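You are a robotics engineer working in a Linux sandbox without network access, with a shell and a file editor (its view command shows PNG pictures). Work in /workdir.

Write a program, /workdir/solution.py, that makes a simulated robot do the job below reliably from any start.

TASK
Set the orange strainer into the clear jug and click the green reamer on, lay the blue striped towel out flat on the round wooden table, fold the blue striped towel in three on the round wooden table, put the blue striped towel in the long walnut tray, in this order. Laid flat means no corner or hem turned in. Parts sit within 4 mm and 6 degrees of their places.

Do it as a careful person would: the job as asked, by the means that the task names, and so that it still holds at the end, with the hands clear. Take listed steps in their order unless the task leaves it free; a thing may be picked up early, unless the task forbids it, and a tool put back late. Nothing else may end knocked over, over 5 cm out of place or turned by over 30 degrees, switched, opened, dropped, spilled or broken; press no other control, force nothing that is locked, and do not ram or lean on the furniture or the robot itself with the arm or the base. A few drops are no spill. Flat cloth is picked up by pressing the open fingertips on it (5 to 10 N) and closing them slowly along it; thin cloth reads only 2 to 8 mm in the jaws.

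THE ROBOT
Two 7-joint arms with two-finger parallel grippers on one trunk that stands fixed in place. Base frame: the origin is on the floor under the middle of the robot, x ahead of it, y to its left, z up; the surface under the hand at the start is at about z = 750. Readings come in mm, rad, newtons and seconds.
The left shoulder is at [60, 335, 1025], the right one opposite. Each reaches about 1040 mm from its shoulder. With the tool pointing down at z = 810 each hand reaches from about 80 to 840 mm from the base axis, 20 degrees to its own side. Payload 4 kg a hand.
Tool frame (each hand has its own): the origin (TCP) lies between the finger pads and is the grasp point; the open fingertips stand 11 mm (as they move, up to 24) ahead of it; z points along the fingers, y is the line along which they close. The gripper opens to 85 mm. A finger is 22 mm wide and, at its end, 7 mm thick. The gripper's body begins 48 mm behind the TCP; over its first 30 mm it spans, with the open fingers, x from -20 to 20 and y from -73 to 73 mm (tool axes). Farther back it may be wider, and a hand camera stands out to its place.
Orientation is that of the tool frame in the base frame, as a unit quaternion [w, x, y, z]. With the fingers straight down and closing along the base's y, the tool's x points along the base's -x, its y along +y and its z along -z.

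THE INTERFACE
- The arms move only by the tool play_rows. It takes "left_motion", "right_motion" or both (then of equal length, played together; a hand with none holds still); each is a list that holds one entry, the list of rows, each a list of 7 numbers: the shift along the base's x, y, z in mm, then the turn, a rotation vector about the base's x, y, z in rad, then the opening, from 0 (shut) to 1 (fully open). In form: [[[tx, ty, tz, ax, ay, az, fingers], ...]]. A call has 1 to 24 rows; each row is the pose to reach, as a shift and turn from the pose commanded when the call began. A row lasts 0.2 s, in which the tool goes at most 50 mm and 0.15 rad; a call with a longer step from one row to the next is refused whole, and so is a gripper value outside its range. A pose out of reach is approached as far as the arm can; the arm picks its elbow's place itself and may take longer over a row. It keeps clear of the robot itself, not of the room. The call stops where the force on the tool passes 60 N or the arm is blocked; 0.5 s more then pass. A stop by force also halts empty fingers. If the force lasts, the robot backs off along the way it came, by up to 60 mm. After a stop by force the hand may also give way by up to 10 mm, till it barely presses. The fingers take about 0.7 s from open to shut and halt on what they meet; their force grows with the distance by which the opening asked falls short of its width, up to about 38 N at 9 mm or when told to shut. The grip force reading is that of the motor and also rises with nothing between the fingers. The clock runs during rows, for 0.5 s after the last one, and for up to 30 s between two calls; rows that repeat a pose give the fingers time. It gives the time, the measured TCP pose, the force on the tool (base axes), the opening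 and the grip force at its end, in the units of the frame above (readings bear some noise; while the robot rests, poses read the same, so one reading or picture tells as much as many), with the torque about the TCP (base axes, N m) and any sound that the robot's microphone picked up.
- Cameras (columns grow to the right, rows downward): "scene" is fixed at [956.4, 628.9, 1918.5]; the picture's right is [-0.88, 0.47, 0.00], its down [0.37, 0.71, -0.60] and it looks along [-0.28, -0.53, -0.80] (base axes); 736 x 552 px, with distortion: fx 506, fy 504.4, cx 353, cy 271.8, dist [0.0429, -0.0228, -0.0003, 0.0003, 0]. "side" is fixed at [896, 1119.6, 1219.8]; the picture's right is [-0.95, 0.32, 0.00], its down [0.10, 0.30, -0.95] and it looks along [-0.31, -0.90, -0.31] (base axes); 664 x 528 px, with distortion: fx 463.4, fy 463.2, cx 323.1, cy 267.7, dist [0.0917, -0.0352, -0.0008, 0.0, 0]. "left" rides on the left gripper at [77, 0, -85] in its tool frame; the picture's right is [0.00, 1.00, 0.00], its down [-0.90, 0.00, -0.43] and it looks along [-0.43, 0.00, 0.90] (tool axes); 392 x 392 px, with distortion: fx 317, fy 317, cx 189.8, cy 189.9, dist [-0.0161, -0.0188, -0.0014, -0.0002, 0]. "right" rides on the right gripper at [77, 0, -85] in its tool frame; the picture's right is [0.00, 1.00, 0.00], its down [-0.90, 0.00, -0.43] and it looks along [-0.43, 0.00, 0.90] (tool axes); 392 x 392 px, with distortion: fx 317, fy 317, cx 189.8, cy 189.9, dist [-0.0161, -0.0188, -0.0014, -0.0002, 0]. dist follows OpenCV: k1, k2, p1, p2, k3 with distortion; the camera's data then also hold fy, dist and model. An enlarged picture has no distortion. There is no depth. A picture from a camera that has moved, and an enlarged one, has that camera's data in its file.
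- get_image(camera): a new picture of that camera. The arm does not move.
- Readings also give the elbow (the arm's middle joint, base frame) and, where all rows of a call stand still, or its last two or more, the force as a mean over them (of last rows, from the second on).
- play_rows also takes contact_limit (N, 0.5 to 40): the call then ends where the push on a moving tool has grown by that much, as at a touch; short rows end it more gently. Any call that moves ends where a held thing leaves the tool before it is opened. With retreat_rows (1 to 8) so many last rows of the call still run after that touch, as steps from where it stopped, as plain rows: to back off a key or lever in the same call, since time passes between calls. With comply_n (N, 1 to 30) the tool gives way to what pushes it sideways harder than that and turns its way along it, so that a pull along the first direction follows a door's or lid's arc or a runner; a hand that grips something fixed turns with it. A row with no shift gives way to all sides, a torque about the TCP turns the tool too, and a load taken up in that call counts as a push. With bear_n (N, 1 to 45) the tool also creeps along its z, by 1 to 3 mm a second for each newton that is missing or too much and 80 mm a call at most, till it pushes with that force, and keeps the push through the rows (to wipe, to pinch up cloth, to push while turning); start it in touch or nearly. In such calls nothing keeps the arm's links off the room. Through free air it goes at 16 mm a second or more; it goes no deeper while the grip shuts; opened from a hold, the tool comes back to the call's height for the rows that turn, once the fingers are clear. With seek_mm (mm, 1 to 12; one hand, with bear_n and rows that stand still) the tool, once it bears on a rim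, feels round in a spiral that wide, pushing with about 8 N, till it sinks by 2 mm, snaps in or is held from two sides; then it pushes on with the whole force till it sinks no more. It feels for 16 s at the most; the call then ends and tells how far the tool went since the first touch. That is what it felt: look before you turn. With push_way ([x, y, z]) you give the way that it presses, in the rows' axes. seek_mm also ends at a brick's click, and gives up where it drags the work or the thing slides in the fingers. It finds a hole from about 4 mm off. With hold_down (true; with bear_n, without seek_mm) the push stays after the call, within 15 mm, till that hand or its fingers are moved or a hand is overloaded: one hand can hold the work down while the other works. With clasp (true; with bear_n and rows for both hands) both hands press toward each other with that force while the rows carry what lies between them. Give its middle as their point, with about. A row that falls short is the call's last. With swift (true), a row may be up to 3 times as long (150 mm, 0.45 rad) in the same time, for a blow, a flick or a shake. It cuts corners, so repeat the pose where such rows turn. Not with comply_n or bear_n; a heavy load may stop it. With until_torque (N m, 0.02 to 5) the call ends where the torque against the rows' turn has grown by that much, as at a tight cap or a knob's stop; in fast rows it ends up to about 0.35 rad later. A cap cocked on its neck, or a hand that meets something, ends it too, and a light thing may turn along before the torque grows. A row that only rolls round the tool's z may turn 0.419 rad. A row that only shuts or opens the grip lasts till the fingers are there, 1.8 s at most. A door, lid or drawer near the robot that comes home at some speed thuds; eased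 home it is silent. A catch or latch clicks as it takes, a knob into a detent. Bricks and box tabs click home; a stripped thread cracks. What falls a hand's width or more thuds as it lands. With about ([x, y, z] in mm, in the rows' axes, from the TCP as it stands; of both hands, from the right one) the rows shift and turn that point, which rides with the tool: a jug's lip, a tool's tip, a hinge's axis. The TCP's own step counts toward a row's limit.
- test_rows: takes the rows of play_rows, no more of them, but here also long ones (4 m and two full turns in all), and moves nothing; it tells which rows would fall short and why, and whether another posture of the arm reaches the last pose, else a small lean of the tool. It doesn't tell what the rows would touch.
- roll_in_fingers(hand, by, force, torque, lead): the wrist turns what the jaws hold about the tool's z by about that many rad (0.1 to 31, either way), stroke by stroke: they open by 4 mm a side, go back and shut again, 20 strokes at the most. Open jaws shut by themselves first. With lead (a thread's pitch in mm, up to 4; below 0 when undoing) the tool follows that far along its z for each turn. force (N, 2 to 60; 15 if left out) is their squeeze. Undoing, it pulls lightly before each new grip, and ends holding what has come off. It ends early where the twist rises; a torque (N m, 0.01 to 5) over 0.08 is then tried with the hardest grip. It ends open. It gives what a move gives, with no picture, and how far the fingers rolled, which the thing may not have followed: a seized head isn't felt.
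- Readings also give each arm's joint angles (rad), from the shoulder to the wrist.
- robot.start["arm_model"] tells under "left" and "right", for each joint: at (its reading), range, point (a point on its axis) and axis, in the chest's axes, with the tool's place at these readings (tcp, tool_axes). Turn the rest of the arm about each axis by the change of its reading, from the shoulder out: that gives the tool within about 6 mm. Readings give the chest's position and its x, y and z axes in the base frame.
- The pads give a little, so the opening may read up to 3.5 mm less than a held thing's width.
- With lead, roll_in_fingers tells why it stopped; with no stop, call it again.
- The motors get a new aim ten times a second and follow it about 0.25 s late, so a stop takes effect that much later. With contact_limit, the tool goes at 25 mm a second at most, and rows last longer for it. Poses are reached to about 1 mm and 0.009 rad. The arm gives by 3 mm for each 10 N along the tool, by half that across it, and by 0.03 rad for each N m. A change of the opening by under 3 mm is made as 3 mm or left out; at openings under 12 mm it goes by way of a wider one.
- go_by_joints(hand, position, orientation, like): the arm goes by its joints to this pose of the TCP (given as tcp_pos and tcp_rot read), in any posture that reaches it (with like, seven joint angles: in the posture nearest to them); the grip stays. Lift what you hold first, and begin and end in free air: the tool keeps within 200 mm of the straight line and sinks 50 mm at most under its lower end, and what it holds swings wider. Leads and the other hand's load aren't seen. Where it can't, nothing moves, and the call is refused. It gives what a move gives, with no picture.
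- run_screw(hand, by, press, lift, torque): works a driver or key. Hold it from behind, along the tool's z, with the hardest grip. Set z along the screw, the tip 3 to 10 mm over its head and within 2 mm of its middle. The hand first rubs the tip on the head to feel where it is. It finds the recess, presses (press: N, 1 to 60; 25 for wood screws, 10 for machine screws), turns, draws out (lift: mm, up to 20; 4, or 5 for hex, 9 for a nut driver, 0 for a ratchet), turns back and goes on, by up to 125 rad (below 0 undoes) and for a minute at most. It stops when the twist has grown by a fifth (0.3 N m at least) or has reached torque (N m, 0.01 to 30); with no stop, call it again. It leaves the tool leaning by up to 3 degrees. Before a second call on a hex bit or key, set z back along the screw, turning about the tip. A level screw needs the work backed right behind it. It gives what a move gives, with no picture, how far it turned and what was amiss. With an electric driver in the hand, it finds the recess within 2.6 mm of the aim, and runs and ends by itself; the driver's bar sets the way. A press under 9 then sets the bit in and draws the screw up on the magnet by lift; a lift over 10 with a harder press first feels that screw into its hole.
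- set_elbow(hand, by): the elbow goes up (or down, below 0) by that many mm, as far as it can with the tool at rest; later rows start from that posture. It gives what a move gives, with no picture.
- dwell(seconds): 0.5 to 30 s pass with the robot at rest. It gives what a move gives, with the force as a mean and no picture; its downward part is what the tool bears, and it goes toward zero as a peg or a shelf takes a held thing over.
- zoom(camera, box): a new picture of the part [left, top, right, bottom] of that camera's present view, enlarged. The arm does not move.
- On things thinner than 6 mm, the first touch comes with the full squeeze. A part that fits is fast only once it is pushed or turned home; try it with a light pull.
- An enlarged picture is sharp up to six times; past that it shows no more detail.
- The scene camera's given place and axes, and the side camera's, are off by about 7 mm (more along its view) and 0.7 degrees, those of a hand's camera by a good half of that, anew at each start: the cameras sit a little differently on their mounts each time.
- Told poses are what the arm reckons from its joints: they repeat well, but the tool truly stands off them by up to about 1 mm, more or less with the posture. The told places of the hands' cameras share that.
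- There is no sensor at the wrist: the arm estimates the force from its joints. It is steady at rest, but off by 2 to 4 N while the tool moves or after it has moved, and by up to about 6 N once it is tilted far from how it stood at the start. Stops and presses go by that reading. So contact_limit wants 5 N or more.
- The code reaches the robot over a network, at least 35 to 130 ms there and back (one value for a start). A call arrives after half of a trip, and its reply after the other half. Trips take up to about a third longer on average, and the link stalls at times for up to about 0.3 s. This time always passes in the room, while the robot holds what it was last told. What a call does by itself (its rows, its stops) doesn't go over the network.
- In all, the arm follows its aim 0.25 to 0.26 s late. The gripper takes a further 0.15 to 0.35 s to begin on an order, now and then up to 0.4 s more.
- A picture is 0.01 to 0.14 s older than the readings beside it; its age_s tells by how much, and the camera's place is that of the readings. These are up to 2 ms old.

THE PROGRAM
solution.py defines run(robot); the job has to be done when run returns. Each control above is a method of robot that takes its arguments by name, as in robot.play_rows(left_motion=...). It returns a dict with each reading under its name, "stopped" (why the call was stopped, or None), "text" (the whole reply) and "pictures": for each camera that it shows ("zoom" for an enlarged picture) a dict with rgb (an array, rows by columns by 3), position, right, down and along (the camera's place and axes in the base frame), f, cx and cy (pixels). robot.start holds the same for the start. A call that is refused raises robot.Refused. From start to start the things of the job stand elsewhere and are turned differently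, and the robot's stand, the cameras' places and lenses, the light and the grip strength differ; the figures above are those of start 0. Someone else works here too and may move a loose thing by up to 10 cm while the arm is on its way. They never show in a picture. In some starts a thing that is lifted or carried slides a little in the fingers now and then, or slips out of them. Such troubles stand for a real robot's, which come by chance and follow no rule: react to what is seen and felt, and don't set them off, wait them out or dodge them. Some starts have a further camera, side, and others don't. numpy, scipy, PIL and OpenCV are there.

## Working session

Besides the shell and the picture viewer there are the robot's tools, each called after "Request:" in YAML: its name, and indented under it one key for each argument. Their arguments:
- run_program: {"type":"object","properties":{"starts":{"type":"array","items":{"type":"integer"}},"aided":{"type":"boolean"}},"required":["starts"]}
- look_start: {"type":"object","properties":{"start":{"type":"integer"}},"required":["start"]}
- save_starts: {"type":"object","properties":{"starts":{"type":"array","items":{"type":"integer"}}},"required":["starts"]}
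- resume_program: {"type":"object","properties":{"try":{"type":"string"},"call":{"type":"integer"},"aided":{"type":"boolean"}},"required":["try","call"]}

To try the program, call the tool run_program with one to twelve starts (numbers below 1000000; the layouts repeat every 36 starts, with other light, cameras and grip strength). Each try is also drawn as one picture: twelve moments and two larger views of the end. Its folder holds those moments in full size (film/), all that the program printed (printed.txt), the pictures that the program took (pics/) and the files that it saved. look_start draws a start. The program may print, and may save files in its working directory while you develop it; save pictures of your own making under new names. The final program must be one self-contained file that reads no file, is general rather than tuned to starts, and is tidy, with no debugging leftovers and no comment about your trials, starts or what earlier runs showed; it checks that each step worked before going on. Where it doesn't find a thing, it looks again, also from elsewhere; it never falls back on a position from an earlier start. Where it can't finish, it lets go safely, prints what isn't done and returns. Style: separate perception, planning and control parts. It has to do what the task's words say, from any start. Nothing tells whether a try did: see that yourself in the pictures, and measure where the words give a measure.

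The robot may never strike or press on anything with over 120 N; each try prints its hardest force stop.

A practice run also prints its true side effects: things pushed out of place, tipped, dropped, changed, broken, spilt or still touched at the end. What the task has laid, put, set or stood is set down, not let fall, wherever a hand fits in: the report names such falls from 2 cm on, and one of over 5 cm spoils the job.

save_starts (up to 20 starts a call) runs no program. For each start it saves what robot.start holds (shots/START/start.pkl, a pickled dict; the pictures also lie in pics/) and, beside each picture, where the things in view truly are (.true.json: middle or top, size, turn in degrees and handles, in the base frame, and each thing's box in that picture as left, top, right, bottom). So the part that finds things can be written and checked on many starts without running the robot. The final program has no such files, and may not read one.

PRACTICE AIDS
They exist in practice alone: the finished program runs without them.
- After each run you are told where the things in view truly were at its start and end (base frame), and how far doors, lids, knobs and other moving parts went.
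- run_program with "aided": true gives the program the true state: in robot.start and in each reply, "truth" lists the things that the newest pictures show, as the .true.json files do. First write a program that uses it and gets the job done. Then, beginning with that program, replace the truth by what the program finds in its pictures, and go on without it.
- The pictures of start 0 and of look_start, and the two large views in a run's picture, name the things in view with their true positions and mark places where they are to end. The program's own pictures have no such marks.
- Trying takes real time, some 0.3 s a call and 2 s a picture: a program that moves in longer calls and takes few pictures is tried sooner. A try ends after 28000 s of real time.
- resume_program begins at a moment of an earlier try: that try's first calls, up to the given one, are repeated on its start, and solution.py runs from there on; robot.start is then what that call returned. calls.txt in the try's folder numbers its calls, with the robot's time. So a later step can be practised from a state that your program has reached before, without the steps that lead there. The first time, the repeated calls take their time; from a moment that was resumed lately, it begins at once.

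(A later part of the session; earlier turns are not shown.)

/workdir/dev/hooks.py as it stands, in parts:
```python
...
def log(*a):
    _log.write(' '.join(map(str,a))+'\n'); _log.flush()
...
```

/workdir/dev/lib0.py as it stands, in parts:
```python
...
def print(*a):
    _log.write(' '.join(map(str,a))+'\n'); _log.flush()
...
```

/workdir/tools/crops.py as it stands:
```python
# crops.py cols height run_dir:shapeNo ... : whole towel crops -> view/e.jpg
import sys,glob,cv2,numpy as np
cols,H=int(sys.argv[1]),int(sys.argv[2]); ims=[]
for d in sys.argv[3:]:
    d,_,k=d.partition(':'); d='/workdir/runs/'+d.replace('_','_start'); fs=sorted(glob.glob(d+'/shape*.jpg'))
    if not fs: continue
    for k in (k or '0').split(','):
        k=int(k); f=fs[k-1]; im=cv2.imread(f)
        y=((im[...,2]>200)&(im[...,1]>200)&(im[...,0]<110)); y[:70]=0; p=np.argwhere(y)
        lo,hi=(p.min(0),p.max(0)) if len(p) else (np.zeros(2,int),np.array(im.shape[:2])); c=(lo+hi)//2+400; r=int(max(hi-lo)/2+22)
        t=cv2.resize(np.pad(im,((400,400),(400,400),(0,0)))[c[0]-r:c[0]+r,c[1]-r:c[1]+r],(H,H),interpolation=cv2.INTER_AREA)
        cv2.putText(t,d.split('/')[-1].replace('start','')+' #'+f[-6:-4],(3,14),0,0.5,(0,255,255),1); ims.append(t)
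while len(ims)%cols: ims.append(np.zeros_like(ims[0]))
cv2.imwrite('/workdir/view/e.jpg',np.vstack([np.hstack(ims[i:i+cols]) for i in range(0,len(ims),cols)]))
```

Request:
run_program:
  starts: [329,330,332,333,334,335,336,338,339,341,342,343]

```text
start 329: the program ran to its end; ended at 363 s after 159 calls; force stops 0; side effects: none; picture: runs/076_start329/film.png
truly, at the start (base frame, mm): press jug middle [616.0, -91.0, 784.0], turned -90.0 degrees; press strainer middle [701.0, -91.0, 767.0], turned -90.0 degrees; reamer middle [656.0, -6.0, 776.0], turned -90.0 degrees; blue striped towel middle [586.0, -318.0, 770.0], its own corners [[476.0, -275.0, 756.0], [485.0, -383.0, 753.0], [614.0, -345.0, 780.0], [683.0, -255.0, 751.0]], 24% lying open; round wooden table top [833.0, -331.0, 750.0], turned -90.0 degrees; long walnut tray inside top [721.0, -606.0, 755.0], turned -90.0 degrees
truly, at the end (base frame, mm): press jug middle [617.0, -89.0, 784.0], turned -90.0 degrees; press strainer middle [618.0, -88.0, 817.0], turned -37.0 degrees; reamer middle [618.0, -88.0, 838.0], turned -129.0 degrees; blue striped towel middle [737.0, -602.0, 759.0], its own corners [[873.0, -543.0, 756.0], [589.0, -539.0, 757.0], [591.0, -675.0, 762.0], [872.0, -679.0, 757.0]], 33% lying open; round wooden table top [833.0, -331.0, 750.0], turned -90.0 degrees; long walnut tray inside top [721.0, -606.0, 755.0], turned -90.0 degrees; long walnut tray middle [721.0, -606.0, 762.0], turned -90.0 degrees
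All steps are done.

start 330: the program ran to its end; ended at 416 s after 179 calls; force stops 0; side effects: none; picture: runs/076_start330/film.png
truly, at the start (base frame, mm): press jug middle [616.0, 59.0, 784.0], turned -90.0 degrees; press strainer middle [701.0, 59.0, 767.0], turned -90.0 degrees; reamer middle [656.0, 144.0, 776.0], turned -90.0 degrees; blue striped towel middle [586.0, -168.0, 770.0], its own corners [[476.0, -125.0, 756.0], [485.0, -233.0, 753.0], [614.0, -195.0, 780.0], [683.0, -105.0, 751.0]], 24% lying open; round wooden table top [833.0, -181.0, 750.0], turned -90.0 degrees; long walnut tray inside top [721.0, -456.0, 755.0], turned -90.0 degrees; press tray middle [656.0, 99.0, 756.0], turned -90.0 degrees
truly, at the end (base frame, mm): press jug middle [618.0, 61.0, 784.0], turned -90.0 degrees; press strainer middle [618.0, 61.0, 817.0], turned -51.0 degrees; reamer middle [618.0, 61.0, 838.0], turned -110.0 degrees; blue striped towel middle [734.0, -456.0, 759.0], its own corners [[884.0, -400.0, 756.0], [590.0, -398.0, 756.0], [585.0, -522.0, 759.0], [870.0, -526.0, 771.0]], 34% lying open; round wooden table top [833.0, -181.0, 750.0], turned -90.0 degrees; long walnut tray inside top [721.0, -456.0, 755.0], turned -90.0 degrees; long walnut tray middle [721.0, -456.0, 762.0], turned -90.0 degrees
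Trying anew: what was held has slipped
All steps are done.

start 332: the program ran to its end; ended at 877 s after 368 calls; force stops 0; side effects: none; picture: runs/076_start332/film.png
truly, at the start (base frame, mm): press jug middle [616.0, -41.0, 784.0], turned -90.0 degrees; press strainer middle [701.0, -41.0, 767.0], turned -90.0 degrees; reamer middle [656.0, 44.0, 776.0], turned -90.0 degrees; blue striped towel middle [586.0, -268.0, 770.0], its own corners [[476.0, -225.0, 756.0], [485.0, -333.0, 753.0], [614.0, -295.0, 780.0], [683.0, -205.0, 751.0]], 24% lying open; round wooden table top [833.0, -281.0, 750.0], turned -90.0 degrees; long walnut tray inside top [721.0, -556.0, 755.0], turned -90.0 degrees; press tray middle [656.0, -1.0, 756.0], turned -90.0 degrees
truly, at the end (base frame, mm): press jug middle [619.0, -43.0, 784.0], turned -90.0 degrees; press strainer middle [619.0, -43.0, 817.0], turned -37.0 degrees; reamer middle [619.0, -43.0, 838.0], turned -135.0 degrees; blue striped towel middle [694.0, -297.0, 753.0], its own corners [[494.0, -462.0, 759.0], [465.0, -179.0, 760.0], [896.0, -141.0, 751.0], [868.0, -403.0, 772.0]], 90% lying open; round wooden table top [833.0, -281.0, 750.0], turned -90.0 degrees; long walnut tray inside top [721.0, -556.0, 755.0], turned -90.0 degrees; long walnut tray middle [721.0, -556.0, 762.0], turned -90.0 degrees
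Trying anew: the end of the towel is not in view
Not done: lay the towel out flat; fold the towel in three; put the towel in the tray.

start 333: the program ran to its end; ended at 657 s after 274 calls; force stops 0; side effects: none; picture: runs/076_start333/film.png
truly, at the start (base frame, mm): press jug middle [616.0, -91.0, 784.0], turned -90.0 degrees; press strainer middle [701.0, -91.0, 767.0], turned -90.0 degrees; reamer middle [656.0, -6.0, 776.0], turned -90.0 degrees; blue striped towel middle [586.0, -318.0, 770.0], its own corners [[476.0, -275.0, 756.0], [485.0, -383.0, 753.0], [614.0, -345.0, 780.0], [683.0, -255.0, 751.0]], 24% lying open; round wooden table top [833.0, -331.0, 750.0], turned -90.0 degrees; long walnut tray inside top [721.0, -606.0, 755.0], turned -90.0 degrees; press tray middle [656.0, -51.0, 756.0], turned -90.0 degrees
truly, at the end (base frame, mm): press jug middle [620.0, -96.0, 784.0], turned -90.0 degrees; press strainer middle [620.0, -96.0, 817.0], turned -42.0 degrees; reamer middle [620.0, -96.0, 838.0], turned -89.0 degrees; blue striped towel middle [731.0, -597.0, 760.0], its own corners [[870.0, -673.0, 756.0], [589.0, -665.0, 764.0], [586.0, -540.0, 756.0], [867.0, -529.0, 758.0]], 33% lying open; round wooden table top [833.0, -331.0, 750.0], turned -90.0 degrees; long walnut tray inside top [721.0, -606.0, 755.0], turned -90.0 degrees; long walnut tray middle [721.0, -606.0, 762.0], turned -90.0 degrees
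Trying anew: the reamer is no longer where it was seen
Trying anew: the left hand finds no way to [ 642. -421.  755.]
All steps are done.

start 334: the program ran to its end; ended at 346 s after 159 calls; force stops 0; side effects: none; picture: runs/076_start334/film.png
truly, at the start (base frame, mm): press jug middle [616.0, -41.0, 784.0], turned -90.0 degrees; press strainer middle [701.0, -41.0, 767.0], turned -90.0 degrees; reamer middle [656.0, 44.0, 776.0], turned -90.0 degrees; blue striped towel middle [586.0, -268.0, 770.0], its own corners [[476.0, -225.0, 756.0], [485.0, -333.0, 753.0], [614.0, -295.0, 780.0], [683.0, -205.0, 751.0]], 24% lying open; round wooden table top [833.0, -281.0, 750.0], turned -90.0 degrees; long walnut tray inside top [721.0, -556.0, 755.0], turned -90.0 degrees; press tray middle [656.0, -1.0, 756.0], turned -90.0 degrees
truly, at the end (base frame, mm): press jug middle [619.0, -39.0, 784.0], turned -91.0 degrees; press strainer middle [618.0, -39.0, 817.0], turned -31.0 degrees; reamer middle [618.0, -39.0, 838.0], turned -121.0 degrees; blue striped towel middle [736.0, -558.0, 758.0], its own corners [[883.0, -482.0, 757.0], [591.0, -478.0, 758.0], [589.0, -631.0, 758.0], [876.0, -633.0, 768.0]], 35% lying open; round wooden table top [833.0, -281.0, 750.0], turned -90.0 degrees; long walnut tray inside top [721.0, -556.0, 755.0], turned -90.0 degrees; long walnut tray middle [721.0, -556.0, 762.0], turned -90.0 degrees
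All steps are done.

start 335: the program ran to its end; ended at 354 s after 160 calls; force stops 0; side effects: none; picture: runs/076_start335/film.png
truly, at the start (base frame, mm): press jug middle [616.0, -41.0, 784.0], turned -90.0 degrees; press strainer middle [701.0, -41.0, 767.0], turned -90.0 degrees; reamer middle [656.0, 44.0, 776.0], turned -90.0 degrees; blue striped towel middle [586.0, -268.0, 770.0], its own corners [[476.0, -225.0, 756.0], [485.0, -333.0, 753.0], [614.0, -295.0, 780.0], [683.0, -205.0, 751.0]], 24% lying open; round wooden table top [833.0, -281.0, 750.0], turned -90.0 degrees; long walnut tray inside top [721.0, -556.0, 755.0], turned -90.0 degrees; press tray middle [656.0, -1.0, 756.0], turned -90.0 degrees
truly, at the end (base frame, mm): press jug middle [618.0, -40.0, 784.0], turned -90.0 degrees; press strainer middle [618.0, -40.0, 817.0], turned -60.0 degrees; reamer middle [618.0, -40.0, 838.0], turned -136.0 degrees; blue striped towel middle [736.0, -559.0, 759.0], its own corners [[888.0, -490.0, 756.0], [592.0, -473.0, 756.0], [589.0, -631.0, 758.0], [872.0, -640.0, 761.0]], 36% lying open; round wooden table top [833.0, -281.0, 750.0], turned -90.0 degrees; long walnut tray inside top [721.0, -556.0, 755.0], turned -90.0 degrees; long walnut tray middle [721.0, -556.0, 762.0], turned -90.0 degrees
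All steps are done.

start 336: the program ran to its end; ended at 828 s after 356 calls; force stops 0; side effects: none; picture: runs/076_start336/film.png
truly, at the start (base frame, mm): press jug middle [616.0, -141.0, 784.0], turned -90.0 degrees; press strainer middle [701.0, -141.0, 767.0], turned -90.0 degrees; reamer middle [656.0, -56.0, 776.0], turned -90.0 degrees; blue striped towel middle [586.0, -368.0, 770.0], its own corners [[476.0, -325.0, 756.0], [485.0, -433.0, 753.0], [614.0, -395.0, 780.0], [683.0, -305.0, 751.0]], 24% lying open; round wooden table top [833.0, -381.0, 750.0], turned -90.0 degrees; long walnut tray inside top [721.0, -656.0, 755.0], turned -90.0 degrees; press tray middle [656.0, -101.0, 756.0], turned -90.0 degrees
truly, at the end (base frame, mm): press jug middle [617.0, -140.0, 784.0], turned -90.0 degrees; press strainer middle [617.0, -140.0, 817.0], turned -38.0 degrees; reamer middle [617.0, -140.0, 838.0], turned -122.0 degrees; blue striped towel middle [630.0, -381.0, 751.0], its own corners [[828.0, -236.0, 768.0], [862.0, -509.0, 755.0], [420.0, -547.0, 751.0], [410.0, -262.0, 763.0]], 99% lying open; round wooden table top [833.0, -381.0, 750.0], turned -90.0 degrees; long walnut tray inside top [721.0, -656.0, 755.0], turned -90.0 degrees; long walnut tray middle [721.0, -656.0, 762.0], turned -90.0 degrees; checked napkin middle [348.0, 536.0, 619.0], its own corners [[449.0, 600.0, 601.0], [445.0, 515.0, 601.0], [367.0, 398.0, 601.0], [273.0, 579.0, 605.0]], 29% lying open
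Not done: lay the towel out flat; fold the towel in three; put the towel in the tray.

start 338: the program ran to its end; ended at 819 s after 333 calls; force stops 0; side effects: none; picture: runs/076_start338/film.png
truly, at the start (base frame, mm): press jug middle [666.0, 9.0, 784.0], turned -90.0 degrees; press strainer middle [751.0, 9.0, 767.0], turned -90.0 degrees; reamer middle [706.0, 94.0, 776.0], turned -90.0 degrees; blue striped towel middle [636.0, -218.0, 770.0], its own corners [[526.0, -175.0, 756.0], [535.0, -283.0, 753.0], [664.0, -245.0, 780.0], [733.0, -155.0, 751.0]], 24% lying open; round wooden table top [883.0, -231.0, 750.0], turned -90.0 degrees; long walnut tray inside top [771.0, -506.0, 755.0], turned -90.0 degrees; press tray middle [706.0, 49.0, 756.0], turned -90.0 degrees
truly, at the end (base frame, mm): press jug middle [667.0, 9.0, 784.0], turned -90.0 degrees; press strainer middle [667.0, 9.0, 817.0], turned -47.0 degrees; reamer middle [667.0, 9.0, 838.0], turned -135.0 degrees; blue striped towel middle [673.0, -228.0, 752.0], its own corners [[902.0, -365.0, 752.0], [882.0, -84.0, 751.0], [445.0, -84.0, 751.0], [473.0, -364.0, 751.0]], 99% lying open; round wooden table top [883.0, -231.0, 750.0], turned -90.0 degrees; long walnut tray inside top [771.0, -506.0, 755.0], turned -90.0 degrees; long walnut tray middle [771.0, -506.0, 762.0], turned -90.0 degrees
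Trying anew: what was held has slipped
Trying anew: the towel has not come open
Trying anew: the left hand finds no way to [ 677. -331.  755.]
Not done: lay the towel out flat; fold the towel in three; put the towel in the tray.

start 339: the program ran to its end; ended at 855 s after 351 calls; force stops 0; side effects: none; picture: runs/076_start339/film.png
truly, at the start (base frame, mm): press jug middle [616.0, -41.0, 784.0], turned -90.0 degrees; press strainer middle [701.0, -41.0, 767.0], turned -90.0 degrees; reamer middle [656.0, 44.0, 776.0], turned -90.0 degrees; blue striped towel middle [586.0, -268.0, 770.0], its own corners [[476.0, -225.0, 756.0], [485.0, -333.0, 753.0], [614.0, -295.0, 780.0], [683.0, -205.0, 751.0]], 24% lying open; round wooden table top [833.0, -281.0, 750.0], turned -90.0 degrees; long walnut tray inside top [721.0, -556.0, 755.0], turned -90.0 degrees; press tray middle [656.0, -1.0, 756.0], turned -90.0 degrees
truly, at the end (base frame, mm): press jug middle [616.0, -42.0, 784.0], turned -90.0 degrees; press strainer middle [616.0, -41.0, 817.0], turned -37.0 degrees; reamer middle [616.0, -41.0, 838.0], turned -129.0 degrees; blue striped towel middle [484.0, -301.0, 753.0], its own corners [[557.0, -437.0, 776.0], [551.0, -154.0, 752.0], [398.0, -163.0, 751.0], [431.0, -454.0, 751.0]], 34% lying open; round wooden table top [833.0, -281.0, 750.0], turned -90.0 degrees; long walnut tray inside top [721.0, -556.0, 755.0], turned -90.0 degrees; long walnut tray middle [721.0, -556.0, 762.0], turned -90.0 degrees
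Trying anew: the towel has not come open
Trying anew: the left hand finds no way to [ 621. -376.  755.]
Not done: fold the towel in three; put the towel in the tray.

start 341: the program ran to its end; ended at 354 s after 160 calls; force stops 0; side effects: none; picture: runs/076_start341/film.png
truly, at the start (base frame, mm): press jug middle [616.0, -41.0, 784.0], turned -90.0 degrees; press strainer middle [701.0, -41.0, 767.0], turned -90.0 degrees; reamer middle [656.0, 44.0, 776.0], turned -90.0 degrees; blue striped towel middle [586.0, -268.0, 770.0], its own corners [[476.0, -225.0, 756.0], [485.0, -333.0, 753.0], [614.0, -295.0, 780.0], [683.0, -205.0, 751.0]], 24% lying open; round wooden table top [833.0, -281.0, 750.0], turned -90.0 degrees; long walnut tray inside top [721.0, -556.0, 755.0], turned -90.0 degrees; press tray middle [656.0, -1.0, 756.0], turned -90.0 degrees
truly, at the end (base frame, mm): press jug middle [617.0, -39.0, 784.0], turned -90.0 degrees; press strainer middle [617.0, -40.0, 817.0], turned -32.0 degrees; reamer middle [617.0, -40.0, 838.0], turned -127.0 degrees; blue striped towel middle [736.0, -559.0, 758.0], its own corners [[884.0, -495.0, 756.0], [588.0, -495.0, 757.0], [595.0, -642.0, 756.0], [874.0, -628.0, 773.0]], 34% lying open; round wooden table top [833.0, -281.0, 750.0], turned -90.0 degrees; long walnut tray inside top [721.0, -556.0, 755.0], turned -90.0 degrees; long walnut tray middle [721.0, -556.0, 762.0], turned -90.0 degrees
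All steps are done.

start 342: the program ran to its end; ended at 344 s after 154 calls; force stops 0; side effects: none; picture: runs/076_start342/film.png
truly, at the start (base frame, mm): press jug middle [616.0, -91.0, 784.0], turned -90.0 degrees; press strainer middle [701.0, -91.0, 767.0], turned -90.0 degrees; reamer middle [656.0, -6.0, 776.0], turned -90.0 degrees; blue striped towel middle [586.0, -318.0, 770.0], its own corners [[476.0, -275.0, 756.0], [485.0, -383.0, 753.0], [614.0, -345.0, 780.0], [683.0, -255.0, 751.0]], 24% lying open; round wooden table top [833.0, -331.0, 750.0], turned -90.0 degrees; long walnut tray inside top [721.0, -606.0, 755.0], turned -90.0 degrees; press tray middle [656.0, -51.0, 756.0], turned -90.0 degrees
truly, at the end (base frame, mm): press jug middle [618.0, -91.0, 784.0], turned -90.0 degrees; press strainer middle [618.0, -92.0, 817.0], turned -65.0 degrees; reamer middle [618.0, -92.0, 838.0], turned -128.0 degrees; blue striped towel middle [735.0, -604.0, 759.0], its own corners [[880.0, -544.0, 756.0], [593.0, -516.0, 756.0], [587.0, -674.0, 757.0], [879.0, -679.0, 756.0]], 35% lying open; round wooden table top [833.0, -331.0, 750.0], turned -90.0 degrees; long walnut tray inside top [721.0, -606.0, 755.0], turned -90.0 degrees; long walnut tray middle [721.0, -606.0, 762.0], turned -90.0 degrees
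All steps are done.

start 343: the program ran to its end; ended at 357 s after 158 calls; force stops 0; side effects: none; picture: runs/076_start343/film.png
truly, at the start (base frame, mm): press jug middle [566.0, -41.0, 784.0], turned -90.0 degrees; press strainer middle [651.0, -41.0, 767.0], turned -90.0 degrees; reamer middle [606.0, 44.0, 776.0], turned -90.0 degrees; blue striped towel middle [536.0, -268.0, 770.0], its own corners [[426.0, -225.0, 756.0], [435.0, -333.0, 753.0], [564.0, -295.0, 780.0], [633.0, -205.0, 751.0]], 24% lying open; round wooden table top [783.0, -281.0, 750.0], turned -90.0 degrees; long walnut tray inside top [671.0, -556.0, 755.0], turned -90.0 degrees; press tray middle [606.0, -1.0, 756.0], turned -90.0 degrees
truly, at the end (base frame, mm): press jug middle [567.0, -41.0, 784.0], turned -90.0 degrees; press strainer middle [568.0, -40.0, 817.0], turned -101.0 degrees; reamer middle [568.0, -40.0, 838.0], turned -137.0 degrees; blue striped towel middle [685.0, -560.0, 758.0], its own corners [[832.0, -494.0, 756.0], [552.0, -496.0, 756.0], [550.0, -647.0, 757.0], [842.0, -627.0, 756.0]], 36% lying open; round wooden table top [783.0, -281.0, 750.0], turned -90.0 degrees; long walnut tray inside top [671.0, -556.0, 755.0], turned -90.0 degrees; long walnut tray middle [671.0, -556.0, 762.0], turned -90.0 degrees
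All steps are done.
```

```bash
cd /workdir; python3 tools/seq.py 076 x; for s in 332 333 336 338 339; do grep -m1 ">> fold\|>> lay_in" runs/076_start$s/log.txt; done
```

```text
076_start329 loosen | IN #3 g14/71 pull #4 g10/69 FOLD #5 A0.33 154x305 d0.005 STOW #6 A0.31 153x299 d0.000 END 363.0
076_start330 loosen | IN #3 g11/59 pull #4 g11/59 stroke (noway) stroke (noway) | OUT <what was held has slipped> #5 g9/67 FOLD #6 A0.32 147x304 d0.000 STOW #7 A0.33 155x305 d0.005 END 416.1
076_start332 loosen | IN #3 A0.83 #4 A0.83 | OUT #5 g10/62 pull #6 g17/0 #7 g7/66 FOLD #8 A0.33 151x307 d0.011 STOW #9 A0.29 312x178 d0.714 draw #10 A0.12 <the end of the towel is not in view> #11 A0.46 #12 A0.44 #13 A0.45 draw #14 A0.16 #15 A0.15 | OUT #16 A0.86 | IN #17 A0.85 #18 A0.86 | IN #19 A0.83 draw #20 A0.17 draw #21 A0.20 #22 A0.22 | OUT #23 g12/51 STOP END 876.9
076_start333 <the reamer is no longer where it was seen> loosen #2 A0.52 draw #3 A0.18 #4 A0.14 <the left hand finds no way to [ 642. -421. > #5 A0.50 #6 A0.54 draw #7 A0.13 draw #8 A0.20 #9 A0.20 | OUT #10 g13/68 pull #11 g8/67 stroke (noway) stroke (noway) | IN #12 g11/60 FOLD #13 A0.32 157x295 d0.000 STOW #14 A0.29 159x275 d0.000 END 656.5
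076_start334 loosen | IN #3 g20/67 pull #4 g8/70 FOLD #5 A0.35 164x304 d0.027 STOW #6 A0.35 160x301 d0.000 END 346.1
076_start335 loosen | IN #3 g18/51 pull #4 g10/63 FOLD #5 A0.35 165x302 d0.004 STOW #6 A0.35 165x299 d0.000 END 354.0
076_start336 loosen | IN #3 g12/76 FOLD #4 A0.38 184x302 d0.000 draw #5 A0.26 draw #6 A0.26 #7 A0.23 | OUT #8 g15/49 pull #9 g9/0 #10 g7/48 stroke #11 g9/0 #12 g9/48 stroke #13 g10/48 #14 g9/46 | IN #15 g5/81 pull #16 g4/80 stroke (noway) stroke (noway) | OUT #17 g23/49 pull #18 g22/41 #19 g21/0 stroke #20 g13/0 #21 g13/36 stroke #22 g13/0 #23 g14/41 | OUT #24 g15/37 pull #25 g11/0 #26 g11/42 stroke #27 g10/0 #28 g9/44 STOP END 828.3
076_start338 loosen | IN #3 g14/38 pull #4 g12/57 stroke (noway) stroke (noway) | OUT #5 A0.85 draw #6 A0.13 draw #7 A0.20 #8 A0.16 | OUT <what was held has slipped> #9 A0.27 draw #10 A0.12 draw #11 A0.13 draw #12 A0.14 <the towel has not come open> #13 A0.33 #14 A0.33 draw #15 A0.12 #16 A0.15 <the left hand finds no way to [ 677. -331. > #17 A0.49 #18 A0.55 | OUT #19 g20/39 pull #20 g14/48 stroke #21 g14/50 STOP END 819.0
076_start339 loosen | IN #3 g13/71 pull #4 g6/72 FOLD #5 A0.31 149x302 d0.000 STOW #6 A0.38 243x297 d0.008 draw #7 A0.08 draw #8 A0.10 draw #9 A0.11 <the towel has not come open> #10 A0.36 367x189 d0.981 #11 A0.38 381x192 d0.985 draw #12 A0.18 draw #13 A0.16 draw #14 A0.17 #15 A0.15 <the left hand finds no way to [ 621. -376. > #16 A0.48 #17 A0.53 draw #18 A0.23 #19 A0.24 | OUT #20 g7/68 pull #21 g8/0 #22 g6/72 FOLD #23 A0.32 154x304 d0.001 STOP END 855.0
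076_start341 loosen | IN #3 g17/43 pull #4 g9/66 FOLD #5 A0.32 150x306 d0.000 STOW #6 A0.33 158x304 d0.006 END 354.1
076_start342 loosen | IN #3 g9/74 FOLD #4 A0.35 162x300 d0.004 STOW #5 A0.34 160x297 d0.000 END 343.8
076_start343 loosen | IN #3 g14/72 pull #4 g11/73 FOLD #5 A0.33 157x308 d0.001 STOW #6 A0.34 160x309 d0.000 END 356.6
>> lay_inward call 97 t202
>> lay_inward call 216 t517
>> lay_inward call 95 t202
>> lay_inward call 95 t204
>> lay_inward call 95 t207
```

```bash
cd /workdir; python3 tools/crops.py 6 275 076_330:2,3,4,5 076_338:3,4,5 076_333:1,2,11 076_332:3,8,9 076_339:5,6 076_336:3,4,10; for s in 330 338; do grep -h "## shape [34] \|^!! " runs/076_start$s/log.txt | head -4| cut -c1-260; done
```

```text
## shape 3 A0.894 432x299 q404x292/11/59 h[294, 296] d0.004 cut 0 [([403, -300], 1, 0), ([796, -322], -1, 1), ([806, -28], 1, 1), ([388, -5], -1, 0)] 
## shape 4 A0.904 424x298 q408x293/11/59 h[297, 296] d0.000 cut 0 [([445, -304], 1, 0), ([843, -324], -1, 1), ([853, -31], 1, 1), ([437, -9], -1, 1)] 
!! stroke_corner_out: NoWay('more is amiss than a corner')
!! stroke_corner_out: NoWay('more is amiss than a corner')
## shape 3 A0.929 440x300 q395x298/14/38 h[298] d0.001 cut 0 [([434, -383], 1, 0), ([803, -374], -1, 0), ([840, -88], 1, 1), ([410, -90], -1, 0)] 
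## shape 4 A0.914 446x300 q380x296/12/57 h[296, 293] d0.000 cut 0 [([436, -352], 1, 0), ([807, -375], -1, 0), ([887, -90], 1, 1), ([447, -66], -1, 1)] 
!! stroke_corner_out: NoWay('more is amiss than a corner')
!! stroke_corner_out: NoWay('more is amiss than a corner')
```

View /workdir/view/e.jpg

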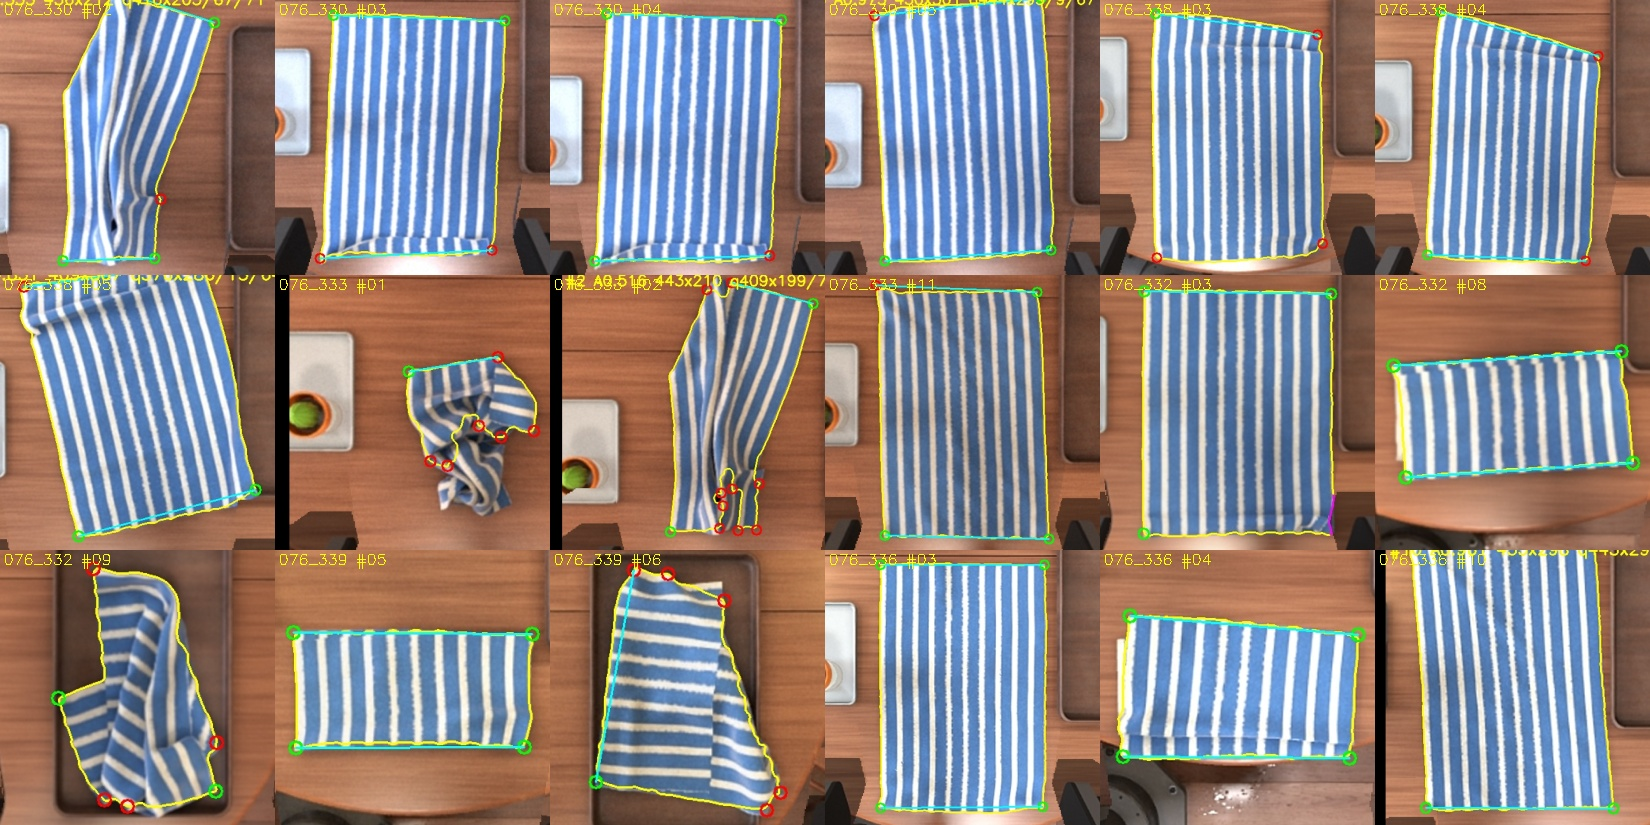

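```bash
cd /workdir; cat > tools/stows.py <<'E'
import sys,glob,re
for d in sorted(sum([glob.glob('/workdir/runs/%s_*'%b) for b in sys.argv[1:]],[])):
    L=open(d+'/log.txt').read().split('\n')
    for i,l in enumerate(L):
        if l.startswith('>> stow') and not L[i-1].startswith('>> stow'):
            j=next((j for j in range(i,len(L)) if L[j].startswith('## shape')),None)
            if j is None: continue
            k=next((k for k in range(i,j) if L[k].startswith('>> let_go')),j)
            ws=[re.search(r'\| r \[(.*?)\] F\[(.*?)\] w([\d.]+)',x) for x in L[i:k]]; ws=[w for w in ws if w]
            print(d.split('/')[-1],L[i-1].split()[4],'->',' '.join(L[j].split()[3:5]),re.search(r' d0\.\d+S?',L[j]).group(0) if ' d0.' in L[j] else '',' '.join('%s/%.0f'%(w.group(3),float(w.group(2).split()[2])) for w in ws[1:]))
E
python3 tools/stows.py 076 071 066; grep -A24 ">> stow" runs/076_start332/log.txt | cut -c1-130 | head -40
```

```text
066_start0 157x305 -> A0.331 159x306  70.7/9 47.7/17 46.7/10 23.2/18 22.1/4 4.8/5 4.8/-3 4.8/-2 4.8/-1 4.5/-1 4.5/-2
066_start1 153x304 -> A0.323 163x305  69.7/4 70.5/11 48.1/22 47.3/12 20.8/18 20.3/6 6.8/6 6.8/-2 6.8/0 6.8/-0 6.5/3 6.5/0
066_start12 171x317 -> A0.321 162x303  71.8/10 48.3/18 47.2/10 24.5/15 14.3/7 7.7/10 6.6/0 6.6/-1 5.9/-2 4.9/1 4.9/1
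066_start35 148x310 -> A0.334 171x314  70.3/11 47.7/22 47.2/11 19.9/17 19.5/5 4.0/7 4.0/1 4.0/1 4.0/1 4.0/4 4.0/3
066_start7 161x304 -> A0.283 147x292  71.1/10 47.9/22 56.8/7 22.1/18 21.8/5 4.4/4 4.4/0 4.4/-1 4.4/1 4.4/0 4.1/0
071_start0 157x312 -> A0.329 159x312  d0.000 71.2/6 47.7/16 47.2/12 23.2/16 22.4/6 4.8/8 4.8/-2 4.8/-1 4.8/-2 4.5/-2 4.5/-2
071_start1 163x304 -> A0.324 157x300  d0.000 70.5/4 71.2/9 47.3/20 46.8/12 22.9/15 22.4/4 6.5/8 5.2/0 5.2/1 5.2/2 4.7/1 4.7/1
071_start1 158x306 -> A0.318 156x296  d0.000 69.2/5 69.7/8 46.0/15 46.0/12 20.8/18 20.3/6 6.8/5 6.5/-0 6.5/1 6.0/2 5.2/1 5.2/-0
071_start12 154x308 -> A0.334 162x306  d0.000 70.0/4 70.0/5 47.2/16 46.5/10 23.1/14 22.0/5 8.8/7 5.2/-1 5.2/-1 5.2/-1 4.9/0 4.9/1
071_start13 158x304 -> A0.337 161x328  d0.008 69.7/3 69.9/6 47.5/13 47.2/10 21.9/14 21.6/7 7.6/9 4.3/-1 4.3/-1 4.3/-0 4.3/0 4.3/2
071_start16 151x312 -> A0.326 155x301  d0.000 70.8/6 47.6/16 47.2/12 20.8/18 20.0/4 4.8/6 4.4/-1 4.4/-2 4.4/0 4.4/0 4.4/0
071_start24 155x307 -> A0.341 159x326  d0.000 72.0/9 48.0/16 47.2/12 24.4/15 23.6/8 7.6/10 5.6/-0 5.6/-2 5.6/0 5.6/0 5.6/3
071_start24 155x308 -> A0.367 210x340  d0.020 70.0/10 48.0/19 47.2/12 22.8/14 22.0/6 6.4/9 3.6/2 3.6/2 3.6/-0 3.6/2 3.6/2
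071_start29 162x306 -> A0.347 158x320  d0.000 69.6/4 47.2/14 46.8/10 22.4/14 21.6/5 4.8/6 4.8/0 4.8/0 4.8/1 4.8/1 4.8/3
071_start3 155x313 -> A0.337 157x319  d0.000 71.2/5 45.2/14 47.2/9 22.0/14 21.6/7 6.8/6 4.4/-3 4.4/-2 4.4/-3 4.4/-1 4.4/-2
071_start4 160x302 -> A0.309 158x288  d0.005 71.3/10 46.1/20 45.2/11 22.0/16 21.5/6 6.7/8 5.2/-2 5.2/-0 5.2/0 5.2/2 4.9/0
076_start329 154x305 -> A0.309 153x299  d0.000 70.3/2 71.8/9 47.9/16 47.6/11 22.8/19 22.0/7 5.9/7 5.6/0 5.6/-1 5.6/1 5.2/0 5.2/-0
076_start330 147x304 -> A0.329 155x305  d0.005 71.2/8 47.2/17 47.2/11 21.2/14 20.8/6 6.0/8 6.0/-2 6.0/-0 6.0/-2 5.2/0 5.2/1
076_start332 151x307 -> A0.292 312x178  d0.714 71.6/9 47.6/17 46.8/13 22.8/19 22.0/7 10.0/8 8.8/-3 8.8/-0 8.8/-0 8.8/-1 8.4/0
076_start333 157x295 -> A0.293 159x275  d0.000 69.9/4 70.8/9 47.1/21 46.5/12 22.8/18 22.1/5 5.3/6 4.8/1 4.8/2 4.8/3 4.8/1 4.8/3
076_start334 164x304 -> A0.347 160x301  d0.000 69.6/3 70.0/5 47.6/16 47.2/11 22.0/15 21.6/5 6.0/7 6.0/-1 6.0/-2 5.6/-1 5.6/-0 5.6/-0
076_start335 165x302 -> A0.347 165x299  d0.000 70.6/6 46.8/14 46.4/10 20.7/12 20.3/3 6.2/5 5.9/1 5.9/1 5.9/0 5.1/2 5.1/2
076_start339 149x302 -> A0.382 243x297  d0.008 70.5/5 70.5/6 48.1/14 46.7/11 23.2/14 22.0/6 11.2/7 10.8/-2 10.8/-1 10.8/1 4.0/0 4.0/2
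076_start341 150x306 -> A0.331 158x304  d0.006 70.7/11 47.6/18 47.2/13 22.4/18 21.7/7 9.4/6 9.1/0 9.1/1 9.1/-1 9.1/1 8.4/-0
076_start342 162x300 -> A0.338 160x297  d0.000 70.5/3 71.2/7 47.6/18 47.2/10 22.0/15 21.6/4 6.4/6 6.0/-2 6.0/-2 6.0/-1 5.2/-0 5.2/0
076_start343 157x308 -> A0.340 160x309  d0.000 70.0/5 47.3/14 46.9/10 21.1/16 20.4/5 5.1/6 5.1/0 5.1/0 5.1/-0 5.1/2 5.1/-0
>> stow call 160 t359
>> pinch call 160 t359
    161  364.2 n15 | r [ 493.6 -426.4  796.2] F[1.6 0.3 2.1] w70.4 g0 s6 J-5,38
    162  366.6 n9 | r [ 494.  -425.   767.1] F[-0.1  3.1  9.4] w71.6 g4 s6 J-6,41
    163  367.9 n1 | r [ 496.2 -423.6  772.7] F[ 0.1  4.8 17.2] w47.6 g6 s5 J-7,41
    164  368.7 n1 | r [ 496.2 -425.   773.4] F[ 3.6  2.6 12.9] w46.8 g3 s5 J-7,41
    165  370.6 n1 | r [ 497. -423.  776.] F[-1.   8.5 18.6] w22.8 g4 s6 J-6,40
    166  371.4 n1 | r [ 495.7 -425.2  776.2] F[1.7 4.5 6.9] w22.0 g2 s6 J-6,40
    167  372.7 n1 | r [ 495.5 -426.8  776.9] F[2.9 2.4 7.7] w10.0 g30 s6 J-6,40
    168  373.9 n3 | r [ 494.3 -426.   798.4] F[ 1.   3.3 -2.7] w8.8 g28 s6 J-5,37
    169  376.9 n11 | r [ 487.3 -335.8 1096.5] F[ 1.   0.8 -0.5] w8.8 g27 s5 J10,15
    170  380.7 n11 | r [ 663.9 -544.2 1131.5] F[ 1.3  2.1 -0.4] w8.8 g28 s14 J-14,41
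    172  387.2 n23 | r [ 499.9 -554.8 1010.1] F[ 1.8  1.3 -0.8] w8.8 g26 s-1 J-28,24
    173  392.6 n23 | r [ 801.7 -559.1  805. ] F[1.3 2.1 0.4] w8.4 g26 s-11 J-28,59
>> let_go call 173 t393
    174  393.5 n2 | r [ 801.2 -558.8  788. ] F[ 2.4  2.1 -1.2] w8.4 g26 s-12 J-28,61
    175  395.1 n5 | r [ 801.5 -558.6  800.8] F[ 1.2  1.7 -1.4] w61.6 g0 s-11 J-28,59
    176  396.4 n3 | r [ 781.4 -558.7  854.7] F[-0.4  2.4 -0.7] w61.6 g0 s-11 J-29,53
    177  402.6 n21 | l [ 489.9  445.4 1024. ] F[-1.5  1.4 -0.9] w82.8 g0 s-24 J19,25 | r [ 844.1 -559.5  828.7] F[ 0.   1.5 -0.1] 
    178  405.8 n13 | r [ 843.3 -559.   778.8] F[2.  1.5 2.4] w50.0 g0 s6 J-17,71
    179  406.5 n1 | r [ 843.3 -559.   778.7] F[0.2 2.  4.3] w50.0 g0 s6 J-17,71
    180  407.5 n2 | r [ 852.2 -559.8  778.7] F[-0.3  2.5  4.8] w50.0 g1 s7 J-17,73
    181  408.4 n2 | r [ 852.4 -559.6  814.7] F[ 1.1  2.4 -1.2] w49.6 g0 s7 J-17,71
    182  412.2 n11 | r [ 688.8 -558.1 1198.9] F[1.2 1.5 0.9] w85.2 g0 s4 J-23,37
    184  414.6 n6 | r [ 505.4 -557.8 1173. ] F[0.7 0.7 1. ] w85.2 g0 s0 J-34,2
```

```bash
cd /workdir; sed -n 1,30p dev/t5.py; python3 tools/stows.py 058 059 061 | cut -c1-150; for d in runs/059_*; do grep -h Variant $d/log.txt; done | tr '\n' ' '; python3 tools/crops.py 6 275 059_0:-1,0 059_1:-1,0 059_4:-1,0 059_5:-1,0 059_13:-1,0 059_16:-1,0 059_24:-1,0 059_29:-1,0 059_35:-1,0
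```

```text
def truth_into(w):
    T=_st['truth']; C=np.array(T['round wooden table']['top'])[:2]; w.table_centre=C
    keep={'walnut tray':Block(C+[-112,-275],(370.,220.),0,775,wall=5),'press tray':Block(C+[-177,280],(180.,180.),0,762,wall=4),
        'jug':Block.cylinder(C+[-217,240],32,830),'reamer':Block.cylinder(C+[-217,240],15,860)}
    w.planner.obstacles=dict(keep); PressWork(w).calibrate(); w.planner.obstacles=keep
    return w
def peek(self,tag):
    r=self.arms.robot; p=self.arms.pose['left'][:3]-[0,0,385]; pic=r.get_image(camera='scene')['pictures']['scene']
    u=View.from_picture(pic,0).project(p); b=[int(u[0]-40),int(u[1]-40),int(u[0]+40),int(u[1]+40)]
    im=np.asarray(r.zoom(camera='scene',box=b)['pictures']['zoom']['rgb'])[...,::-1]
    cv2.imwrite(tag+'.jpg',im); log('Peek',tag,towel_truth())
def lay_inward(self):
    hang = HANGING_LENGTH
    far = next(along for along in range(500, 0, -10) if all(self.planner.reaches(
        hand, self.lane.at(along, SIDE[hand] * HEM_SPAN / 2, hang + 25)) for hand in HANDS))
    end = np.clip(far - hang - 55, 5, 20); log('Far',far)
    span = np.clip(norm(self.held_line()), HEM_SPAN - 8, HEM_SPAN + 15)
    self.carry_between([self.lane.at(far-160,10,hang+70)],span,self.lane.angle+92)
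    peek(self,'h0')
    if V&1:
        rows={h:[altered(self.arms.pose[h],(dx,0,dz)) for dx,dz in ((70,20),(-60,-30),(-60,-30),(70,20),(70,20),(-60,-30),(-60,-30),(0,0))] for h in HANDS}
        self.arms.move(rows,step=145,swift=True,rest=8)
    else: self.arms.move({h:self.arms.pose[h] for h in HANDS},rest=16)
    peek(self,'h1')
    if V&2: st=[(far - 60, hang + 45), (far, hang + 22), (far - 120, hang - 12), (far - 280, 175),(end + 40, 50), (end, 38)]
    else: st=[(far - 60, hang + 45), (far, hang + 25), (far - 70, hang - 25), (far - 280, 175),(end + 40, 50), (end, 38)]
    self.lay_hem(st,-1)
TowelWork.lay_inward=lay_inward; trace(TowelWork,'lay_inward')
def tuck(shape):
    c=ideal_corners(shape)
058_start1 160x305 -> A0.301 194x338  60.3/2 60.3/6 60.3/6 60.8/7 36.9/14 36.4/10 19.2/12 18.7/7 10.9/8 10.4/1 10.4/-1 9.9/0 9.9/2 9.9/2
058_start29 159x307 -> A0.315 160x301  60.4/1 60.4/5 60.4/7 37.2/14 36.9/10 18.8/12 18.0/5 4.4/5 4.4/-0 4.4/0 4.0/1 4.0/2 4.0/3 4.0/8 24.0/3 42.0/4 64
058_start3 154x304 -> A0.280 180x332  60.4/-1 57.6/3 58.0/6 34.8/10 34.8/9 18.4/10 18.4/4 12.0/4 12.0/-3 11.6/-2 11.6/-2 12.0/-1 12.0/-2 12.0/-0 24.0/
058_start35 151x313 -> A0.313 191x316  44.1/6 44.1/9 18.9/13 18.1/5 3.1/4 3.1/0 3.1/0 2.7/2 2.7/2 2.7/2 2.7/1
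058_start5 150x311 -> A0.321 181x401  43.9/1 43.9/1 43.9/7 17.9/12 17.2/6 2.9/5 2.9/0 2.9/-1 2.9/-0 2.9/0 2.9/1 2.9/0
058_start7 159x298 -> A0.302 154x294  59.8/1 59.8/3 59.8/8 34.7/14 34.7/10 16.7/13 16.3/4 5.1/6 5.1/-0 5.1/-1 4.8/0 4.8/0 4.8/0 4.8/1
059_start0 153x304 -> A0.287 146x295  71.2/8 47.7/16 47.2/12 23.2/18 22.1/5 6.7/6 5.6/-3 5.6/-2 5.6/-2 5.6/-1 5.6/-2
059_start1 157x302 -> A0.327 160x296  69.9/4 70.7/8 46.0/18 45.5/10 21.3/17 20.3/6 5.2/5 5.2/-1 5.2/1 5.2/-1 4.7/3 4.7/1
059_start13 155x306 -> A0.334 179x309  70.7/3 71.3/8 47.2/14 47.2/10 22.7/16 22.4/9 4.9/8 4.9/-0 4.9/0 4.9/1 4.9/1 4.9/2
059_start16 162x306 -> A0.311 162x295  85.6/6 57.6/21 57.6/10 27.6/17 19.6/9 5.2/13 5.2/-2 5.2/-1 5.2/0 5.2/0 4.8/-1
059_start24 166x299 -> A0.305 166x291  85.6/9 58.4/22 57.6/15 26.4/20 25.6/9 4.8/9 4.8/0 4.8/-0 4.8/1 4.8/-0 4.8/3
059_start29 164x307 -> A0.292 165x277  84.4/5 84.8/7 59.6/21 58.0/11 30.0/21 27.6/5 6.8/10 6.4/0 6.4/1 6.4/-0 6.0/0 5.6/2
059_start35 159x317 -> A0.331 158x307  70.3/5 70.8/9 47.2/19 46.8/11 22.1/15 21.6/7 4.8/7 4.8/2 4.8/1 4.4/-0 4.4/4 4.4/3
059_start4 153x302 -> A0.314 156x297  70.5/2 70.5/6 45.5/14 45.2/11 20.9/14 20.3/7 5.5/6 5.5/-2 5.5/-2 5.5/-0 5.2/1 5.2/-1
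059_start5 164x302 -> A0.349 182x293  85.5/6 58.8/20 57.6/12 26.4/20 26.0/4 6.8/11 6.4/-1 6.4/-1 6.4/-0 6.0/0 6.0/1
061_start0 162x303 -> A0.315 160x292  71.5/8 48.3/18 47.7/11 22.4/16 22.1/5 6.4/6 6.1/-2 6.1/-3 6.1/-2 6.1/-2 5.1/-2
061_start16 151x310 -> A0.341 160x305  71.2/6 44.8/20 46.4/9 20.0/16 19.2/4 4.4/4 4.0/-2 4.0/-2 4.0/-1 4.0/-0 4.0/-2
061_start2 159x304 -> A0.312 159x299  72.0/8 47.6/21 46.8/12 20.8/16 20.4/6 6.4/6 6.0/-1 6.0/-0 5.2/0 5.2/-0 5.2/-2
061_start24 149x319 -> A0.313 160x307  70.4/9 48.0/17 47.6/12 21.2/16 20.8/10 5.2/7 5.2/-1 5.2/-1 4.8/1 4.8/-0 4.8/1
061_start3 157x304 -> A0.325 160x293  62.8/3 71.6/6 47.6/15 46.8/10 22.4/14 22.0/5 5.6/6 5.2/-3 5.2/-3 5.2/-2 5.2/-2 4.8/-2
061_start4 173x312 -> A0.365 176x298  70.8/8 45.5/17 45.2/13 20.9/15 20.3/7 4.1/6 4.1/-1 4.1/-1 4.1/-0 4.1/-0 4.1/1
061_start5 161x302 -> A0.317 157x294  69.9/8 47.6/19 46.8/12 22.8/16 22.0/4 5.6/6 5.6/0 5.6/0 5.6/-1 5.2/-1 5.2/-0
061_start7 165x302 -> A0.341 168x296  69.7/3 69.7/6 46.9/16 46.2/10 21.1/16 20.7/6 4.4/6 4.4/-0 4.4/0 4.4/1 4.4/1 4.4/1
Variant i70 Variant r70 Variant r85 Variant i70 Variant i85 Variant r85 Variant i85 Variant i70 Variant r70 Variant r70 Variant r85 Variant i85 
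```

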